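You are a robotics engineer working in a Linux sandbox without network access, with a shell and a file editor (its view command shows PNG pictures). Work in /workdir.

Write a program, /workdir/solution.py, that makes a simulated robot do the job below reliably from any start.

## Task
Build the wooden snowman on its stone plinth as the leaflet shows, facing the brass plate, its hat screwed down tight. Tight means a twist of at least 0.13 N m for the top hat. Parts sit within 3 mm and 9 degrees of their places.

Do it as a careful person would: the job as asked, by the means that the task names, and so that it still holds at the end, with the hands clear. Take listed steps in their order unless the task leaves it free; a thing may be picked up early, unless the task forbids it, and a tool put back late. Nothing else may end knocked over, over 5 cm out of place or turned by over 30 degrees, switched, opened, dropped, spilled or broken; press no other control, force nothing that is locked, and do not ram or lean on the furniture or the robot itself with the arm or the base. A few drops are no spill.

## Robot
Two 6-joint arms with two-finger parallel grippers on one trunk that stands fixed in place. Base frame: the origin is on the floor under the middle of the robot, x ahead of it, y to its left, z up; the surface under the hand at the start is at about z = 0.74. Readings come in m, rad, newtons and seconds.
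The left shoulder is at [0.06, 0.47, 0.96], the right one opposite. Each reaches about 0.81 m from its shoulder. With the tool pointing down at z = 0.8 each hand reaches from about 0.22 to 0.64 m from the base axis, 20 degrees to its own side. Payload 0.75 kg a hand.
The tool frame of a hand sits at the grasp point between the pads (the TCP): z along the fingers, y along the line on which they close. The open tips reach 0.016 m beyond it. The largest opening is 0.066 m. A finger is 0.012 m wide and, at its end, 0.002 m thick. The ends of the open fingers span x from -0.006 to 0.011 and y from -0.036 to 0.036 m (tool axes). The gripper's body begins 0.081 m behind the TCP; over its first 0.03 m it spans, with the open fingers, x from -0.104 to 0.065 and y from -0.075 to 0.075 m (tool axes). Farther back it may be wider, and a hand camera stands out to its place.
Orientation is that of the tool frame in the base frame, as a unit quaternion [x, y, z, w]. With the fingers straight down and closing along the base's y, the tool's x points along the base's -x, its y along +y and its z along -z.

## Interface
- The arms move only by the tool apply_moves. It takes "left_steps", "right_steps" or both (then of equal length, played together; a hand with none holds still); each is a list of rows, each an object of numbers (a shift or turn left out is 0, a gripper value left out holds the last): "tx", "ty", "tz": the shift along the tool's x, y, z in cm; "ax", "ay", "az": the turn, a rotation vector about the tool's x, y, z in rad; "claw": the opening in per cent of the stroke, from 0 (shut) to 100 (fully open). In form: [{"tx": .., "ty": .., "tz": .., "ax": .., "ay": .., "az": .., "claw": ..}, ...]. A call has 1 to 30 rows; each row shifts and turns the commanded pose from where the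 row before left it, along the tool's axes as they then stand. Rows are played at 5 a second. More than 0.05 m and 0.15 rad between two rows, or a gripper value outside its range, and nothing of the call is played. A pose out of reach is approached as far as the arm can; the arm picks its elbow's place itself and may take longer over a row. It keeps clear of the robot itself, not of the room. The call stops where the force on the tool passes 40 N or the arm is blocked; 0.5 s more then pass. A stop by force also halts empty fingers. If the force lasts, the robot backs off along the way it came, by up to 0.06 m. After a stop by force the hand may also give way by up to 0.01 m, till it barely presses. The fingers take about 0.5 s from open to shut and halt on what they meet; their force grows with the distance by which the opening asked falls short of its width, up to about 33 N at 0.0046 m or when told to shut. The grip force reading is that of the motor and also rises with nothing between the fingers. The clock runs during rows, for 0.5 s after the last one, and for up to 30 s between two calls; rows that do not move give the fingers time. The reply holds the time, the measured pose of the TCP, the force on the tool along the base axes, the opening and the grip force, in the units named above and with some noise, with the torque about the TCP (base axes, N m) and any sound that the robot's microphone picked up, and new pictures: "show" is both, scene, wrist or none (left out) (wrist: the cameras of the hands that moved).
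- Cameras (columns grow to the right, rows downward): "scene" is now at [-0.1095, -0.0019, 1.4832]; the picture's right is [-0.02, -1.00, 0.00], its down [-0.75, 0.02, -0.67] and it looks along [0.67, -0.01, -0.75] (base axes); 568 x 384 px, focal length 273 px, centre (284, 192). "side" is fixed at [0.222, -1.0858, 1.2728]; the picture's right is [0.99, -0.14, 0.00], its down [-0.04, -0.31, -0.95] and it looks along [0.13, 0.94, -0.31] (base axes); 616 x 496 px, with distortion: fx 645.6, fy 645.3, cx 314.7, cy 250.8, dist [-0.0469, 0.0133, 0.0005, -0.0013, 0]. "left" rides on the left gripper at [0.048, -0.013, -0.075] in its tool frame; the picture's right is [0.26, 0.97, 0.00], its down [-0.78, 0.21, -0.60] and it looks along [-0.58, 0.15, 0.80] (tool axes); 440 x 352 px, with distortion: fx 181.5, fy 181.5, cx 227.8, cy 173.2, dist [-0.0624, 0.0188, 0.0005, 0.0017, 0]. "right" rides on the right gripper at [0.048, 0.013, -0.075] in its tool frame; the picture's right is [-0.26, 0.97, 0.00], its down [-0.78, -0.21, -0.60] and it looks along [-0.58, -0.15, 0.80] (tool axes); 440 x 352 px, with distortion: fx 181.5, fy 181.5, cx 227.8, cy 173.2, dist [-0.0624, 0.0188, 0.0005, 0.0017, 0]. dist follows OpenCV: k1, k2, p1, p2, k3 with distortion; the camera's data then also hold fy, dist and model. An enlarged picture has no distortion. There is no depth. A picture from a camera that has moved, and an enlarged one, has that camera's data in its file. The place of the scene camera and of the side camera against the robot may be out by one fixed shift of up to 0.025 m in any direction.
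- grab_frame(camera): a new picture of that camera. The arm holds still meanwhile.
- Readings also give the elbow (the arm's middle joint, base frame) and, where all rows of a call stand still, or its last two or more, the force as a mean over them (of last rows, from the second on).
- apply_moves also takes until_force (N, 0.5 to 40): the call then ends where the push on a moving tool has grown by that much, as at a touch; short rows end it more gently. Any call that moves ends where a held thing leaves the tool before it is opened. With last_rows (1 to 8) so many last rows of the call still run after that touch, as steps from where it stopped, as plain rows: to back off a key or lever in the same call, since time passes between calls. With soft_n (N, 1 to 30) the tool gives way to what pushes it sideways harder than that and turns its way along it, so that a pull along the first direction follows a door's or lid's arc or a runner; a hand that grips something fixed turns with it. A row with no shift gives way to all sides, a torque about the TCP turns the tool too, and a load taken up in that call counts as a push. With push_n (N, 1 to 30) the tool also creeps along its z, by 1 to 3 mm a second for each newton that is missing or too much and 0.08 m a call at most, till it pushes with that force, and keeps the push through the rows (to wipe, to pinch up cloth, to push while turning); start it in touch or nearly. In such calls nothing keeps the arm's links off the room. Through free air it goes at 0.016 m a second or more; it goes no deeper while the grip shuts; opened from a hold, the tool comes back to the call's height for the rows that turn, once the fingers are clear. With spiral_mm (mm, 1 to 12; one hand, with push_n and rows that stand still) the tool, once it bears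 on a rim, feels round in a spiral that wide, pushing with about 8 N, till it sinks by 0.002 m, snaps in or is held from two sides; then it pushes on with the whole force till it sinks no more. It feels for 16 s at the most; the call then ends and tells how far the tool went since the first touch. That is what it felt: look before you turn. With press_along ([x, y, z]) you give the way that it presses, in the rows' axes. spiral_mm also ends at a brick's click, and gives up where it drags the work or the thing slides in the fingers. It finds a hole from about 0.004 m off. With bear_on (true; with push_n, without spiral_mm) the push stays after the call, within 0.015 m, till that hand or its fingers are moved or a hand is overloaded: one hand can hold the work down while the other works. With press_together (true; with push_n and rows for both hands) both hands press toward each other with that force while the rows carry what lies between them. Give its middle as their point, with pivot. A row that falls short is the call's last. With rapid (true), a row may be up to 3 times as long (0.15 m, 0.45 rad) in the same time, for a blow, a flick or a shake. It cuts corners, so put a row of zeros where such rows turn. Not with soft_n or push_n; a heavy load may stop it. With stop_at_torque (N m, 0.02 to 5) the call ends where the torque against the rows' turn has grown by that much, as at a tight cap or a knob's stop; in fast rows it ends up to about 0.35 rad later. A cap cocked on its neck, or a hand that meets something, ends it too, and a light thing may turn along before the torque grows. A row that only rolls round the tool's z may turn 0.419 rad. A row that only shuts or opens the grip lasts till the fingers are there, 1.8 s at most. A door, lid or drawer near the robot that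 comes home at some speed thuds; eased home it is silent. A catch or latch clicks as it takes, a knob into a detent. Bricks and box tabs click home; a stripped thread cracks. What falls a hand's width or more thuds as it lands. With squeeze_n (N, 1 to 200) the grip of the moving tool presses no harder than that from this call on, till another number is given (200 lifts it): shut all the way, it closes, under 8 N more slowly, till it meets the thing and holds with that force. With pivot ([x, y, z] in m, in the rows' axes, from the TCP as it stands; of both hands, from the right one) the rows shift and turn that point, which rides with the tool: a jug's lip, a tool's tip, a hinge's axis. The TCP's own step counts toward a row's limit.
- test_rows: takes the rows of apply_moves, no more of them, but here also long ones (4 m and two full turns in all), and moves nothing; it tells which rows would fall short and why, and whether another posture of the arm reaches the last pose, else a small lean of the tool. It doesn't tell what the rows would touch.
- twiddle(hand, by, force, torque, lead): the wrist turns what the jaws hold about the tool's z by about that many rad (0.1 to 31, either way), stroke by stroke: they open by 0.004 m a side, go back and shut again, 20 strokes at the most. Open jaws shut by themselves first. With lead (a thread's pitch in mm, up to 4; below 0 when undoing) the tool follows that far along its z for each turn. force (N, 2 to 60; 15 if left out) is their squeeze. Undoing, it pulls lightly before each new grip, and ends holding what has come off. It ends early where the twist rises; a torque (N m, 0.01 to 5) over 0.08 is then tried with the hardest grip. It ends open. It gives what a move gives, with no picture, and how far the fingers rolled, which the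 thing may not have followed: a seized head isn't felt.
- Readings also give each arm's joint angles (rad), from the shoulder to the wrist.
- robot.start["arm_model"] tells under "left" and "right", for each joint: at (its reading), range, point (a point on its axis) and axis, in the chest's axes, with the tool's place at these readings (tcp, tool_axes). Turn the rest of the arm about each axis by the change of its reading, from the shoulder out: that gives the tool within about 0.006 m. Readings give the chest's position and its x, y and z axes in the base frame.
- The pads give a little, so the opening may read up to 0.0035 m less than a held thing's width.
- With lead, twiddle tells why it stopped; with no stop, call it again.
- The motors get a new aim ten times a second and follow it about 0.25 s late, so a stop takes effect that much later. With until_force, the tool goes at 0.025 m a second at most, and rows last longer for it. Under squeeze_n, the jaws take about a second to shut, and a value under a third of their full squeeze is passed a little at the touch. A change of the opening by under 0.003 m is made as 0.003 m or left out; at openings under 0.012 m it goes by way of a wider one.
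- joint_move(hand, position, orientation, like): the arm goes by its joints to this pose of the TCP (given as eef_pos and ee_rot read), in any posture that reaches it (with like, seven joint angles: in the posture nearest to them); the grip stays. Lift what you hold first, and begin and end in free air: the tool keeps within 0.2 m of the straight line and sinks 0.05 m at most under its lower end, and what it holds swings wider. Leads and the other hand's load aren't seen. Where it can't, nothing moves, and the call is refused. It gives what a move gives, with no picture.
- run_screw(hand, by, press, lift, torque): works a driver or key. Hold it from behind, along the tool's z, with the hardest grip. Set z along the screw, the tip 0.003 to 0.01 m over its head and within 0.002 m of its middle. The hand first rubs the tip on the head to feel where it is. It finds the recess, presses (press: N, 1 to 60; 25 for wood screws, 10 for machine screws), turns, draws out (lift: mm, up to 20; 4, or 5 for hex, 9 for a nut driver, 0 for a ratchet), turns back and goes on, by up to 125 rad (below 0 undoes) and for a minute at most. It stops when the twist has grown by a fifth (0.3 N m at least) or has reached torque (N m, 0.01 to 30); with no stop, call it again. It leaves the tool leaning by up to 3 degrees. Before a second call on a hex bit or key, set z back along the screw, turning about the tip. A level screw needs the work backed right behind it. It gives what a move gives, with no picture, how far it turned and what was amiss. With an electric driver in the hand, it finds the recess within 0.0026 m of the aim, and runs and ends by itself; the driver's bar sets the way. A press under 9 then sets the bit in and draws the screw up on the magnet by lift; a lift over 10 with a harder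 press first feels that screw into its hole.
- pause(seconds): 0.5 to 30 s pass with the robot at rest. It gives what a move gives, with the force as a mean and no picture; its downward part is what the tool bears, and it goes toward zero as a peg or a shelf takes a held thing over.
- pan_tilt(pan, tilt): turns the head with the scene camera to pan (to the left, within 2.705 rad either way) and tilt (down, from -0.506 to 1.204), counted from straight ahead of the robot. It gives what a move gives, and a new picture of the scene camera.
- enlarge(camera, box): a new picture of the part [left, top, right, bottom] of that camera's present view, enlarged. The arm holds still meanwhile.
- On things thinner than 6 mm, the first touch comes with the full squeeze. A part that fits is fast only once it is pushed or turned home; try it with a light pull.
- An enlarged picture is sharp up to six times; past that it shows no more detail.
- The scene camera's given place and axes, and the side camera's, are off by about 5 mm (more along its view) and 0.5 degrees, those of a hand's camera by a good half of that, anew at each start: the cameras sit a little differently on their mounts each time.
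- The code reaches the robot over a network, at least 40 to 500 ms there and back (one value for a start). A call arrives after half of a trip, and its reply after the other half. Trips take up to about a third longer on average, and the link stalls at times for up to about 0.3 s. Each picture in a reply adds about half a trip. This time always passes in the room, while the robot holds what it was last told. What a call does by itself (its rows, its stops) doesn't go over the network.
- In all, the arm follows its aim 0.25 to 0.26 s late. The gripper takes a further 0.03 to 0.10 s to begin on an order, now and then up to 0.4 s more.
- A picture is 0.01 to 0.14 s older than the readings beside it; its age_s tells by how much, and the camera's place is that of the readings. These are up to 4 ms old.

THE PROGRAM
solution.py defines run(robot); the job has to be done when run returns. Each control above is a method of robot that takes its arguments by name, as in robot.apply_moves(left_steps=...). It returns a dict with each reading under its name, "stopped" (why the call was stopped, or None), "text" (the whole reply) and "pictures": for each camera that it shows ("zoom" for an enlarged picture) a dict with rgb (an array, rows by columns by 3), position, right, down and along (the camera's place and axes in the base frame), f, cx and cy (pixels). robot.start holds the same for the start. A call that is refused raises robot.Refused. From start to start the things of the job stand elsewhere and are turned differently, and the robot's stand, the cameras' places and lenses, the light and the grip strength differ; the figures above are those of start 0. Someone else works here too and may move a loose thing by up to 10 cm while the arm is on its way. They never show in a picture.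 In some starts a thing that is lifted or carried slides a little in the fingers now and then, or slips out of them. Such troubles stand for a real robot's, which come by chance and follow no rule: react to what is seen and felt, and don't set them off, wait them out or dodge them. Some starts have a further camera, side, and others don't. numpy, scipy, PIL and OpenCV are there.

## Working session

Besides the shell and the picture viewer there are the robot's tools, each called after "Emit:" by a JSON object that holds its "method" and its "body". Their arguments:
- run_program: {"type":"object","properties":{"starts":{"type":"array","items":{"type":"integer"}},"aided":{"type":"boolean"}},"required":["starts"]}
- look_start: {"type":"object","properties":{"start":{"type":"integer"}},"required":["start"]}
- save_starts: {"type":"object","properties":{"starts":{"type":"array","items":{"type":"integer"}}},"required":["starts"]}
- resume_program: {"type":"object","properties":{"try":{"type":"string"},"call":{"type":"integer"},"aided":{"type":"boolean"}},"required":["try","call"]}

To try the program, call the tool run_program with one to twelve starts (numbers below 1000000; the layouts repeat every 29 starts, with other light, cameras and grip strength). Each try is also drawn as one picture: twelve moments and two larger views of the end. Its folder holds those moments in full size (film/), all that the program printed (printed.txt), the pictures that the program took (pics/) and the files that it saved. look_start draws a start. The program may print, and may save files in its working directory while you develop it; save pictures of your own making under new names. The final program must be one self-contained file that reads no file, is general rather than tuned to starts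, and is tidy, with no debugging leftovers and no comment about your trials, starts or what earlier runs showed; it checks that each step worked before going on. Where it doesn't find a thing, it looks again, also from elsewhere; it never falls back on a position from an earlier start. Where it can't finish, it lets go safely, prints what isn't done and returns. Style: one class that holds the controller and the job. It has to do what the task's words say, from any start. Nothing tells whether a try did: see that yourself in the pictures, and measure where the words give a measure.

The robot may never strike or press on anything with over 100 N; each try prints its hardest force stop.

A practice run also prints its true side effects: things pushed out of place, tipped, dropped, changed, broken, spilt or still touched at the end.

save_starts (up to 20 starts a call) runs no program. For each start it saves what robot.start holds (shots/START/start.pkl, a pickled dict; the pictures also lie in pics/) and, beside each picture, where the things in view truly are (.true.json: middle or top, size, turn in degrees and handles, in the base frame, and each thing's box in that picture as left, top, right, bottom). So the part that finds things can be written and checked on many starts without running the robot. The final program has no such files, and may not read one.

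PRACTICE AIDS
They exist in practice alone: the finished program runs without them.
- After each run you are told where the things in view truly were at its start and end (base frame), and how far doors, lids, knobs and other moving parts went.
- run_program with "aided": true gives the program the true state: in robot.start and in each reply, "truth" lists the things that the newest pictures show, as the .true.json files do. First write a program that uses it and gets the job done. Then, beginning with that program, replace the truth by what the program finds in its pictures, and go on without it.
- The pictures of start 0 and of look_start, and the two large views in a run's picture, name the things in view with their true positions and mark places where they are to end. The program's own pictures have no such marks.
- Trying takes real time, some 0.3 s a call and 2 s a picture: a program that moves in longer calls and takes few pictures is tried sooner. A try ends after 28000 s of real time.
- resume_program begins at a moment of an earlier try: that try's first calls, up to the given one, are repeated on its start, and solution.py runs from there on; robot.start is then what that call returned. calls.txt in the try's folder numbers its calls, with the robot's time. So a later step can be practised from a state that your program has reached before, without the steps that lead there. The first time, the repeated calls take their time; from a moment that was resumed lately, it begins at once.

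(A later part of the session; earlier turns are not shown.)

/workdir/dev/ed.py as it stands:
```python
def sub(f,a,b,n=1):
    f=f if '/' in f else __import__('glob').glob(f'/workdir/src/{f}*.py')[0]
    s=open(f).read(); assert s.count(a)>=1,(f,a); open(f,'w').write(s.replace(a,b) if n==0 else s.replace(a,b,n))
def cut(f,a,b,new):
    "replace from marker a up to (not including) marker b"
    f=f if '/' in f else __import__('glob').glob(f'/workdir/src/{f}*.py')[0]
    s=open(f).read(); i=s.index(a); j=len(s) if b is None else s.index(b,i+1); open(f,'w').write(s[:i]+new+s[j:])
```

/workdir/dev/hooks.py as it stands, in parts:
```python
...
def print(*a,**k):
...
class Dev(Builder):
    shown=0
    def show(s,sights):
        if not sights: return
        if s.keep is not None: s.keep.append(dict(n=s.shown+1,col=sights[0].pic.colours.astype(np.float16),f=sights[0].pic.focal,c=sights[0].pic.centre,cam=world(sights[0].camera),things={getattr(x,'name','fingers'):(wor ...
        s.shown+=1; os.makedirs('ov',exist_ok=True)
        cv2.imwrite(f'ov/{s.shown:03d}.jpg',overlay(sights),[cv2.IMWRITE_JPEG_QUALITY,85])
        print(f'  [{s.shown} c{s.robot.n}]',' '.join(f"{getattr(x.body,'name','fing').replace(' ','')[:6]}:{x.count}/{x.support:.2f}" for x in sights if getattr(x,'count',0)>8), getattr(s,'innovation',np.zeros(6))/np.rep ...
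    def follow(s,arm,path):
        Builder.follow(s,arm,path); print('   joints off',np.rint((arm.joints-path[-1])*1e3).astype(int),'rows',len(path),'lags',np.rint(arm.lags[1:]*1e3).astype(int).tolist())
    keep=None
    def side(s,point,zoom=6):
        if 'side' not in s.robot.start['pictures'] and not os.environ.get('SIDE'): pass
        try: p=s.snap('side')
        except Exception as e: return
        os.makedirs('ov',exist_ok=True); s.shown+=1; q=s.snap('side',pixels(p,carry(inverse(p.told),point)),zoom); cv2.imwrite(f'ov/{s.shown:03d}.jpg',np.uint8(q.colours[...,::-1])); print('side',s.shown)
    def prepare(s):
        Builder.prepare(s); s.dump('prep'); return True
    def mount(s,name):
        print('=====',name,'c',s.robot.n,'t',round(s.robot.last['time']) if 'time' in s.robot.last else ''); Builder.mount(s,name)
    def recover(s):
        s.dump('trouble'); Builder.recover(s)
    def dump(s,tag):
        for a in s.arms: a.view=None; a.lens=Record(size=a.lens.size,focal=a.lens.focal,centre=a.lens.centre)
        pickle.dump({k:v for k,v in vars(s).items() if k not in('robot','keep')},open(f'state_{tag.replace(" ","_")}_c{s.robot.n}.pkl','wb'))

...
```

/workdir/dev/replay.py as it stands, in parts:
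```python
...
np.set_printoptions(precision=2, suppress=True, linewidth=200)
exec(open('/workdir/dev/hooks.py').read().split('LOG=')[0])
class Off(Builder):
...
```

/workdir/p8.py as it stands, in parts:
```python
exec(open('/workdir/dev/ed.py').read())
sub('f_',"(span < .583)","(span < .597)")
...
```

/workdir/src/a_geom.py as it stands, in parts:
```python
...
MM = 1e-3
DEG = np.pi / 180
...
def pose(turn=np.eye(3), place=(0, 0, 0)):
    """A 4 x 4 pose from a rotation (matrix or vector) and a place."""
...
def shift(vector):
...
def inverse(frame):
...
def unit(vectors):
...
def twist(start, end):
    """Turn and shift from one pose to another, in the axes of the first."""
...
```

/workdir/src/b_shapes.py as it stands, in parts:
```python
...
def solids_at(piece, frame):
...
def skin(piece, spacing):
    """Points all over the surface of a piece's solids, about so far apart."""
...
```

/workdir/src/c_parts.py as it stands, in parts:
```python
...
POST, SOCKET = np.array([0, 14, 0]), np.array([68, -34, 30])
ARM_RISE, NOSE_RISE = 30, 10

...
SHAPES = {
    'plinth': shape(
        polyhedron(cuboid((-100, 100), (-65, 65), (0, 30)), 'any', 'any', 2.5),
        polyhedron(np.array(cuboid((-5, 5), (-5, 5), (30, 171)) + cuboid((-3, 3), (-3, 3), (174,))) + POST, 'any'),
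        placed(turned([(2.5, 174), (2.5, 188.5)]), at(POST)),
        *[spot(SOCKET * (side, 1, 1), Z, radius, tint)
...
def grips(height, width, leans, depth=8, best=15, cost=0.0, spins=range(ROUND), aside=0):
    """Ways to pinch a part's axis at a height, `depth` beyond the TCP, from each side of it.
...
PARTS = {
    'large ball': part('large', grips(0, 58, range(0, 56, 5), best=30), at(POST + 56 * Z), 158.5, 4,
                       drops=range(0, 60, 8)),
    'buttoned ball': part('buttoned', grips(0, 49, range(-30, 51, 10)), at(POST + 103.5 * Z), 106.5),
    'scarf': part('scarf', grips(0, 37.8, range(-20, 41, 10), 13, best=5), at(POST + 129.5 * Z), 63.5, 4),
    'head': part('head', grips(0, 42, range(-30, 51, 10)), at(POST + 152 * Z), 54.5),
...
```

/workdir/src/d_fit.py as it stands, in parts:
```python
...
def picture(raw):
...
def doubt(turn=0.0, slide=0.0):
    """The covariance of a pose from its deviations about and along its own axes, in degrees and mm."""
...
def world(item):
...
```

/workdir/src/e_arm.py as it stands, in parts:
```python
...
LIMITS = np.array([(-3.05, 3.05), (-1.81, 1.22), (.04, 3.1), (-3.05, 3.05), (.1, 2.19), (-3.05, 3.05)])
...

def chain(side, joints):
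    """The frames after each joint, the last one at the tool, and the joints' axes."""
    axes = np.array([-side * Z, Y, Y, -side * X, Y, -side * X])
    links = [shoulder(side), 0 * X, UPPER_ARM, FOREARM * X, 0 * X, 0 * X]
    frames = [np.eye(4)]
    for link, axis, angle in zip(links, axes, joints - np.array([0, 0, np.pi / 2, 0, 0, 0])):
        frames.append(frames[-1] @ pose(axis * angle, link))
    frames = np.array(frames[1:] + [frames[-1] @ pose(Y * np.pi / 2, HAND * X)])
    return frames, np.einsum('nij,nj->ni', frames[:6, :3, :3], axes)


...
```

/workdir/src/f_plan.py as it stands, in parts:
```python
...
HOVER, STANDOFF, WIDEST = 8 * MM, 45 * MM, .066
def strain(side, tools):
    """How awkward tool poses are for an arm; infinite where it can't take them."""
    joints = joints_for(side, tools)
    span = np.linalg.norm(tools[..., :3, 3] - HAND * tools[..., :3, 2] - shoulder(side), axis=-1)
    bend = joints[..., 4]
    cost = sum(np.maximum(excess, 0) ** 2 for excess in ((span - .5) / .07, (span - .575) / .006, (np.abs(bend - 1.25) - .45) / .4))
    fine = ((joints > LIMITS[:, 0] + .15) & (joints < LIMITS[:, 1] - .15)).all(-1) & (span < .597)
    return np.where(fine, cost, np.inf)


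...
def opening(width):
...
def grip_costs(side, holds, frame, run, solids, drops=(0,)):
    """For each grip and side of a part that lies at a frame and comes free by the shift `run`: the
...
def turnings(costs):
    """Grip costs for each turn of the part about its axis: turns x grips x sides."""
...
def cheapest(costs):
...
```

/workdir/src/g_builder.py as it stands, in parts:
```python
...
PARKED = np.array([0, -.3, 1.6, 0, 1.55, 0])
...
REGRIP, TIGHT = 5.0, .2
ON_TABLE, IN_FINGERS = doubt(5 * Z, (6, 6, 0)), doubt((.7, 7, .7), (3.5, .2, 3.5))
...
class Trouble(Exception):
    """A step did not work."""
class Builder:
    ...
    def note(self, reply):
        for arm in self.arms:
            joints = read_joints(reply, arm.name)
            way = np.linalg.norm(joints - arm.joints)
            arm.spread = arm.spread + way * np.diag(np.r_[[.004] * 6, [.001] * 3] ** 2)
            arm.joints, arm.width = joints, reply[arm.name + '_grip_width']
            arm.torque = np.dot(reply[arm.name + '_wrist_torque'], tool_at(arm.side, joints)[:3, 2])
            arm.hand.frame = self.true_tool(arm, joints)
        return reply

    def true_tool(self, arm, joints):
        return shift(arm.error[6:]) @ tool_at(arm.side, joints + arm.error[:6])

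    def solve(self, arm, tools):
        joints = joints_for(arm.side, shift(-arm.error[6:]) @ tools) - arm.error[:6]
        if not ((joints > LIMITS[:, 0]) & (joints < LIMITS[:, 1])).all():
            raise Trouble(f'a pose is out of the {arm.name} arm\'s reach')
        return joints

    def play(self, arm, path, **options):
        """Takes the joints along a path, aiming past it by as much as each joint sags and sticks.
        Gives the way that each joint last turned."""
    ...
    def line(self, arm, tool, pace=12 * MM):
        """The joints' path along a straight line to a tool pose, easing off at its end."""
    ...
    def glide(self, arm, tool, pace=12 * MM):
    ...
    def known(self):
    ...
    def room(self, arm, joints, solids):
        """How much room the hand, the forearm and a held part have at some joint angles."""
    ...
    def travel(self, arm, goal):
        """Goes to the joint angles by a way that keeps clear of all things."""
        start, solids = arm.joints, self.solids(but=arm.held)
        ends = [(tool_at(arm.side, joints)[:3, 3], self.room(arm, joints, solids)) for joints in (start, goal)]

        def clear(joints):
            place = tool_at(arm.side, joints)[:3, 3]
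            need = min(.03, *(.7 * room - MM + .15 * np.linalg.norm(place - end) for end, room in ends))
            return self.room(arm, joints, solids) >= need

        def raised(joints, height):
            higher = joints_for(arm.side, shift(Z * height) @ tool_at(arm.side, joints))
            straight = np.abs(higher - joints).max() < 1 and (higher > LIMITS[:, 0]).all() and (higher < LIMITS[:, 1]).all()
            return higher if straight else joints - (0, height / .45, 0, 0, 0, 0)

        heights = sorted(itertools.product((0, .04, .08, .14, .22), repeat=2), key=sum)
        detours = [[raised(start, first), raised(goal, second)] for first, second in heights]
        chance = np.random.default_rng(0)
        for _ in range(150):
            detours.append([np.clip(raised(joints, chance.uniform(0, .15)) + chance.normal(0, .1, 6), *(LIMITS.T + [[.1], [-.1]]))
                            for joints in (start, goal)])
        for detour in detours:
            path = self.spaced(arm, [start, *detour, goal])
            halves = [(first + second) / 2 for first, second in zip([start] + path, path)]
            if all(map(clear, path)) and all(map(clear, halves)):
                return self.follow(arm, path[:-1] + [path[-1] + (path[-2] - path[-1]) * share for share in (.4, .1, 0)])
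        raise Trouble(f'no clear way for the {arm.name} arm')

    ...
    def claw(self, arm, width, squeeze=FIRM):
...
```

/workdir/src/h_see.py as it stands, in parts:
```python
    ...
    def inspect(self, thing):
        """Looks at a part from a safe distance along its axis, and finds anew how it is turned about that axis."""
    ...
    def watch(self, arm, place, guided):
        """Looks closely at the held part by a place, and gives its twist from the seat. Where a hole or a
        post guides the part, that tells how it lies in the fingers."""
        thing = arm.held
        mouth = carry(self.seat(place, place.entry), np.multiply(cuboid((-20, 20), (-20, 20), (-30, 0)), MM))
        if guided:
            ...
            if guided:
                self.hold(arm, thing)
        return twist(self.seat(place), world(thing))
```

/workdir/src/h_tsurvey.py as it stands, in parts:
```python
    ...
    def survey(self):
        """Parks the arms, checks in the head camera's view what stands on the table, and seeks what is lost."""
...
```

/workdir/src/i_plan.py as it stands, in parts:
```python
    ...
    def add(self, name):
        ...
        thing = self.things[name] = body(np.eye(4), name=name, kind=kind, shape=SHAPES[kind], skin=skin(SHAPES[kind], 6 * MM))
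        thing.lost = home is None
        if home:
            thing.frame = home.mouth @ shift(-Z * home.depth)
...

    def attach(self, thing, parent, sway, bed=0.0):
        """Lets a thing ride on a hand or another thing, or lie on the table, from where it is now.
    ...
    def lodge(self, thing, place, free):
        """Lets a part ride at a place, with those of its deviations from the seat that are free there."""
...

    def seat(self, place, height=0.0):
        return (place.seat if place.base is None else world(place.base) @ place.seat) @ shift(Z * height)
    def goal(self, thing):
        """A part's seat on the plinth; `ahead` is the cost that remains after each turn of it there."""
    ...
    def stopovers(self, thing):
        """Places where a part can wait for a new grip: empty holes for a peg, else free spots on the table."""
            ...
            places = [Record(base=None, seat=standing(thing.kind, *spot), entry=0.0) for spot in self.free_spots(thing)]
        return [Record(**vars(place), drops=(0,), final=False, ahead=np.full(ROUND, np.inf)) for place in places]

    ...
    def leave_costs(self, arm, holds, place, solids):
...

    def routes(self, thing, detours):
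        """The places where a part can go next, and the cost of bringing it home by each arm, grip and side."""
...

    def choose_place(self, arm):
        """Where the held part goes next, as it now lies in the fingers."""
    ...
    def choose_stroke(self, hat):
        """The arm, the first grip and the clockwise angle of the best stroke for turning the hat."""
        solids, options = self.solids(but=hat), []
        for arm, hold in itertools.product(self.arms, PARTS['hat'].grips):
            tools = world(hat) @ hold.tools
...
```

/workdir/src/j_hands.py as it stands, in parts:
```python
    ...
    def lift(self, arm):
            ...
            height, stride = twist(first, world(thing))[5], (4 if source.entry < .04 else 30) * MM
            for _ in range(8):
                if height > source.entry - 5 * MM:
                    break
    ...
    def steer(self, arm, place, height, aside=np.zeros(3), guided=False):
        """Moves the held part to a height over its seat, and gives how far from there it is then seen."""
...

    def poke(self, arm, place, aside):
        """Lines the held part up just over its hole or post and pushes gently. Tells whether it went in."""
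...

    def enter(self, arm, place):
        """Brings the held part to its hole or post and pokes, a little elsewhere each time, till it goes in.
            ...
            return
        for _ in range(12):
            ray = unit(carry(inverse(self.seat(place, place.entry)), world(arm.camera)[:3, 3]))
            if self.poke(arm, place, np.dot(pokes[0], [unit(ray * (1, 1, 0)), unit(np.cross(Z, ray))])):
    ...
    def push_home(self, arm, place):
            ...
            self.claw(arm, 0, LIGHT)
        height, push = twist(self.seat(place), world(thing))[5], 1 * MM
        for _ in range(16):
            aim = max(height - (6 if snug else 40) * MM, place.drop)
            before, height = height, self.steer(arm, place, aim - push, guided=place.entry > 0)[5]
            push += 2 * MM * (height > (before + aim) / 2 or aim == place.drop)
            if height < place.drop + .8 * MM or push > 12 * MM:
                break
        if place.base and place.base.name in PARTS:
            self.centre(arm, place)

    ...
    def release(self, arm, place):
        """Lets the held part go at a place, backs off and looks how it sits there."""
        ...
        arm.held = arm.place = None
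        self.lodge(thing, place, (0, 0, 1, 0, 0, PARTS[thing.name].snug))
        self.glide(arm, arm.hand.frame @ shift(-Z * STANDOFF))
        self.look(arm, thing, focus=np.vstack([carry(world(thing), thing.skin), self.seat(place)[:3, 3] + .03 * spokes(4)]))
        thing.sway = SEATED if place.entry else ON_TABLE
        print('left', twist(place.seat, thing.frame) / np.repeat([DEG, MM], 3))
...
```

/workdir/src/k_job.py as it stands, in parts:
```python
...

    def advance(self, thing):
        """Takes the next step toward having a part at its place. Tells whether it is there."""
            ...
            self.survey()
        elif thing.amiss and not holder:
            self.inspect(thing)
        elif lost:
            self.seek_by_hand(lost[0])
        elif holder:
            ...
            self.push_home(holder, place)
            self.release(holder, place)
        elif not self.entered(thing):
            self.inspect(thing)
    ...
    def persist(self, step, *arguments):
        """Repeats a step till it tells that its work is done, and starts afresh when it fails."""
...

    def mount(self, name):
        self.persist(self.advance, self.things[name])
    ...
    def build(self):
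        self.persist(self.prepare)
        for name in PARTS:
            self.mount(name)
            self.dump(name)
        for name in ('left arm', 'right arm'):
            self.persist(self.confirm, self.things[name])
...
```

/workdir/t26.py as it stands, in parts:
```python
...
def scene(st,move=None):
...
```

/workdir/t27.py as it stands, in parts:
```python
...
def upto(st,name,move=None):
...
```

```bash
cd /workdir; cat > p9.py <<'E'
exec(open('/workdir/dev/ed.py').read())
# planner: waiting parts, cost query
cut('i_',"    def routes(","    def choose_place(",'''    def coming(self, thing):
        """The solids of the parts that are mounted before a part, at their seats."""
        earlier = itertools.takewhile(lambda item: item is not PARTS[thing.name], PARTS.values())
        return [s for item in earlier for s in solids_at(SHAPES[item.kind], world(self.things['plinth']) @ item.seat)]

    def routes(self, thing, detours):
        """The places where a part can go next, and the cost of bringing it home by each arm, grip and side."""
        holds, solids = PARTS[thing.name].grips, self.solids(but=thing) + self.coming(thing) * thing.early
        places = [self.goal(thing)] + (self.stopovers(thing) if detours else [])
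        costs = [np.array([turnings(self.leave_costs(arm, holds, place, solids)[0]) for arm in self.arms]) for place in places]
        for first in (0, 0, int(thing.early)):
            rest = np.min([(cost + place.ahead[:, None, None]).min(1) for cost, place in zip(costs, places)][first:], axis=0)
            rest += [hold.costs for hold in holds]
            for cost, place in zip(costs[1:], places[1:] * (not first)):
                place.ahead = REGRIP + (cost + rest[:, None]).min((0, 2, 3))
        return places[first:], rest

    def take_costs(self, thing, solids):
        run = world(thing)[:3, 2] * (thing.bed + HOVER) if thing.bed else Z * HOVER
        return np.array([grip_costs(arm.side, PARTS[thing.name].grips, world(thing), run, solids)[0] for arm in self.arms])

    def choose_grip(self, thing):
        """The arm and the grip that bring a part to its seat most easily."""
        holds, taking = PARTS[thing.name].grips, self.take_costs(thing, self.solids(but=thing))
        for detours in (thing.early, True):
            thing.places, rest = self.routes(thing, detours)
            if (taking + rest).min() < REGRIP or detours:
                break
        if (taking + rest).min() == np.inf:
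            raise Trouble(f'no grip for the {thing.name}')
        which, row, spin = cheapest(taking + rest)
        print('PLAN', thing.name, (taking + rest).min(), self.arms[which].name, np.degrees(np.arccos(-holds[row].tools[0, 2, 2])), holds[row].width)
        return self.arms[which], Record(tool=holds[row].tools[spin], width=holds[row].width)

    def direct_cost(self, thing):
        """The cost of mounting a part without setting it down on the way."""
        return (self.take_costs(thing, self.solids(but=thing)) + self.routes(thing, False)[1]).min()

''')
sub('i_',"        thing.lost = home is None\n","        thing.lost, thing.early = home is None, False\n")
sub('i_',"Record(**vars(place), drops=(0,), final=False","Record(**vars(place), drops=(min(place.entry, 2 * MM),), final=False")
sub('i_',"""        solids, options = self.solids(but=hat), []
        for arm, hold in itertools.product(self.arms, PARTS['hat'].grips):""","""        solids, options = self.solids(but=hat), []
        for arm, hold in itertools.product(self.arms, PARTS['hat'].grips[2:-1]):""")
# travel
sub('g_',"""        for _ in range(150):
            detours.append([np.clip(raised(joints, chance.uniform(0, .15)) + chance.normal(0, .1, 6), *(LIMITS.T + [[.1], [-.1]]))
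                            for joints in (start, goal)])
""","""        for count in range(150):
            drawn_in = [np.where((0, 1, 1, 0, 0, 0), PARKED, joints) for joints in (start, goal)] * (count % 2)
            corners = [raised(start, chance.uniform(0, .15)), *drawn_in, raised(goal, chance.uniform(0, .15))]
            detours.append(np.clip(corners + chance.normal(0, count / 1000, (len(corners), 6)), *(LIMITS.T + [[.1], [-.1]])))
""")
sub('g_',"""            straight = np.abs(higher - joints).max() < 1 and (higher > LIMITS[:, 0]).all() and (higher < LIMITS[:, 1]).all()
""","""            straight = np.abs(higher - joints).max() < 1 and higher[2] > min(joints[2], .8) and within(higher)
""")
sub('g_',"""        if not ((joints > LIMITS[:, 0]) & (joints < LIMITS[:, 1])).all():""","""        if not within(joints).all():""")
sub('f_',"""    fine = ((joints > LIMITS[:, 0] + .15) & (joints < LIMITS[:, 1] - .15)).all(-1) & (span < .597)
    return np.where(fine, cost, np.inf)""","""    return np.where(within(joints, .15) & (span < .597), cost, np.inf)""")
sub('e_',"def chain(","""def within(joints, margin=0.0):
    return ((joints > LIMITS[:, 0] + margin) & (joints < LIMITS[:, 1] - margin)).all(-1)


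def chain(""")
# hands
sub('j_',"            for _ in range(8):\n                if height > source.entry - 5 * MM:","            for _ in range(12):\n                if height > source.entry - 5 * MM:")
cut('j_',"    def poke(","    def enter(",'''    def line_up(self, arm, place, height, aside, tolerance, tries):
        """Brings the held part nearer and nearer to a point just over a height, till it is within the tolerance."""
        for count, hover in enumerate((4, 3, 2.5, 2, 2, 2)):
            off = self.steer(arm, place, height + hover * MM, aside)
            if count + 1 >= tries and np.hypot(*off[3:5]) < tolerance and np.abs(off[:3]).max() < 2 * DEG:
                break
        return off

    def poke(self, arm, place, aside):
        """Lines the held part up just over its hole or post and pushes gently. Tells whether it went in."""
        snug = PARTS[arm.held.name].snug
        mouth = place.entry if snug else place.entry - STUD
        if not snug:
            self.line_up(arm, place, place.entry, aside, 1.3 * MM, 1)
        off = self.line_up(arm, place, mouth, aside, (.6 if snug else 1) * MM, 1 + snug)
        for push in (3, 6, 9):
            before, off = off, self.steer(arm, place, mouth - push * MM, aside)
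            if off[5] < max(mouth - 4.3 * MM, 2 * MM):
                return True
            if off[5] > before[5] - 1 * MM:
                break
        return False

''')
sub('c_',"ARM_RISE, NOSE_RISE = 30, 10","ARM_RISE, NOSE_RISE, DROOP, STUD = 30, 10, 3 * DEG, 15.5 * MM")
cut('j_',"        height, push = twist(self.seat(place), world(thing))[5], 1 * MM","        if place.base and place.base.name in PARTS:\n            self.centre","""        height, push = twist(self.seat(place), world(thing))[5], 1 * MM
        for _ in range(12):
            aim = max(height - (6 if snug else 40) * MM, place.drop)
            before, height = height, self.steer(arm, place, aim - push, guided=place.entry > 0)[5]
            if height < place.drop + .5 * MM + push / 2 or push > 6 * MM:
                break
            push += 2 * MM * (height > (before + aim) / 2 or aim == place.drop)
""")
sub('j_',"""        self.lodge(thing, place, (0, 0, 1, 0, 0, PARTS[thing.name].snug))
""","""        self.lodge(thing, place, (0, 0, 1, 0, 0, PARTS[thing.name].snug))
        if PARTS[thing.name].peg:
            self.settle(thing, place)
""")
sub('i_',"    def seat(self, place",'''    def settle(self, thing, place):
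        """Lets a peg sink to the floor of an upright hole, or droop by its play in a slanting one."""
        down, middle = -world(thing)[2, :3], shift(Z * place.entry / 2)
        if down[2] < -.9:
            thing.frame = thing.frame @ shift(-Z * twist(place.seat, thing.frame)[5] / 2)
        else:
            thing.frame = thing.frame @ middle @ pose(unit(np.cross(Z, down)) * DROOP) @ inverse(middle)
            thing.spread = thing.sway = doubt((.4, .4, 3), (.1, .1, 1.5))

    def seat(self, place''')
# job
cut('k_',"        for arm in self.arms:\n            if arm.held and arm.width < 4 * MM:","    def advance(",'''        for arm in self.arms:
            thing, place = arm.held, arm.place
            if thing and place and twist(self.seat(place), world(thing))[5] < place.entry - 6 * MM and self.slipped(arm):
                self.release(arm, place)
            elif thing and arm.width < 3 * MM:
                print('DROPPED', arm.held.name)
                self.attach(thing, None, ON_TABLE)
                thing.lost, arm.held, arm.place = True, None, None
            elif thing and place:
                arm.place = None
                self.play(arm, self.line(arm, self.seat(place, place.entry + 2 * HOVER) @ inverse(thing.frame), 4 * MM))
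            if not arm.held and self.room(arm, arm.joints, self.solids()) < 15 * MM:
                self.claw(arm, opening(arm.width))
                self.glide(arm, arm.hand.frame @ shift(-Z * STANDOFF))
        self.survey()

    def slipped(self, arm):
        return arm.width < arm.held.girth - 4 * MM

''')
sub('j_',"        self.hold(arm, thing)\n        if not arm.place.entry:","        thing.girth = arm.width\n        self.hold(arm, thing)\n        if not arm.place.entry:")
sub('k_',"""        elif thing.amiss and not holder:
            self.inspect(thing)
""","""        elif thing.amiss and not holder:
            self.attach(thing, thing.parent, thing.sway, thing.bed)
            self.inspect(thing)
""")
sub('k_',"""            self.release(holder, place)
""","""            thing.early = False
            self.release(holder, place)
""")
sub('k_',"    def mount(self, name):","""    def bring_in(self, thing):
        \"\"\"Moves a loose part to a free spot, step by step, if it is marked for that. Tells whether it is there.\"\"\"
        return not thing.early or self.advance(thing)

    def mount(self, name):""")
cut('k_',"        for name in PARTS:\n            self.mount(name)","        for name in ('left arm', 'right arm'):","""        for thing in [thing for thing in self.known() if thing.name in PARTS and thing.parent is None]:
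            thing.early = self.take_costs(thing, self.solids(but=thing) + self.coming(thing)).min() > 2 * REGRIP
            self.persist(self.bring_in, thing)
        *snowman, tree, broom = PARTS
        for name in snowman:
            self.mount(name)
            self.dump(name)
        for name in sorted((tree, broom), key=lambda name: -self.direct_cost(self.things[name])):
            self.mount(name)
            self.dump(name)
""")
# recorder
sub('/workdir/dev/hooks.py',"    keep=None\n","""    keep=None
    def snap(s,arm,focus=None):
        pic=Builder.snap(s,arm,focus); os.makedirs('st',exist_ok=True)
        class P(pickle.Pickler):
            def persistent_id(p,o):
                return 'x' if isinstance(o,Record) and (hasattr(o,'edges') or hasattr(o,'colours')) or isinstance(o,np.ndarray) and o.size>400 else None
        with open(f'st/{s.robot.n}.pkl','wb') as f: P(f).dump(dict(things=s.things,arms=s.arms,arm=arm.name,head=s.head))
        return pic
""")
E
python3 p9.py && cat >> dev/replay.py <<'E'
def moment(run,call):
    "state just before the look at this call, with its picture"
    class U(pickle.Unpickler):
        def persistent_load(u,i): return None
    d=U(open(f'/workdir/runs/{run}/st/{call}.pkl','rb')).load(); b=Off.__new__(Off); vars(b).update(d); b.run=run
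    for n,t in b.things.items(): t.shape=SHAPES[t.kind]; t.skin=skin(t.shape,6*MM)
    arm=[a for a in b.arms if a.name==d['arm']][0]; b.pic=zoom_pic(run,call)
    return b,arm
def zoom_pic(run,n):
    E=[int(l.split()[0]) for l in open(f'/workdir/runs/{run}/calls.txt') if l.split()[3]=='enlarge']
    f=sorted(glob.glob(f'/workdir/runs/{run}/pics/*_zoom.json'),key=lambda x:int(os.path.basename(x).split('_')[0]))[E.index(n)]; raw=json.load(open(f)); raw['rgb']=np.array(Image.open(f[:-4]+'png').convert('RGB'))
    return picture(raw)
E
cat > t28.py <<'E'
exec(open('t27.py').read().split('for st,name')[0])
for st in (7,11,15,1):
    b=scene(st)
    for t in [t for t in b.known() if t.name in PARTS and t.parent is None]:
        c=b.take_costs(t,b.solids(but=t)+b.coming(t)).min(); print(st,t.name,round(c,1))
        if c>10:
            t.early=True; b.choose_grip(t); print([(p.seat[:2,3],p.ahead.min()) for p in t.places])
for st in (1,13,0):
    b,t=upto(st,'tree'); print([b.direct_cost(b.things[n]) for n in ('tree','broom')]); b.choose_grip(b.things['broom'])
E
python3 t28.py
```

```text
7 large ball 0.0
7 buttoned ball 0.0
7 scarf 0.5
7 head 0.2
7 hat infTraceback (most recent call last):
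  File "/workdir/t28.py", line 7, in <module>
    t.early=True; b.choose_grip(t); print([(p.seat[:2,3],p.ahead.min()) for p in t.places])
                  ~~~~~~~~~~~~~^^^
  File "src", line 1351, in choose_grip
x.Trouble: no grip for the hat
```

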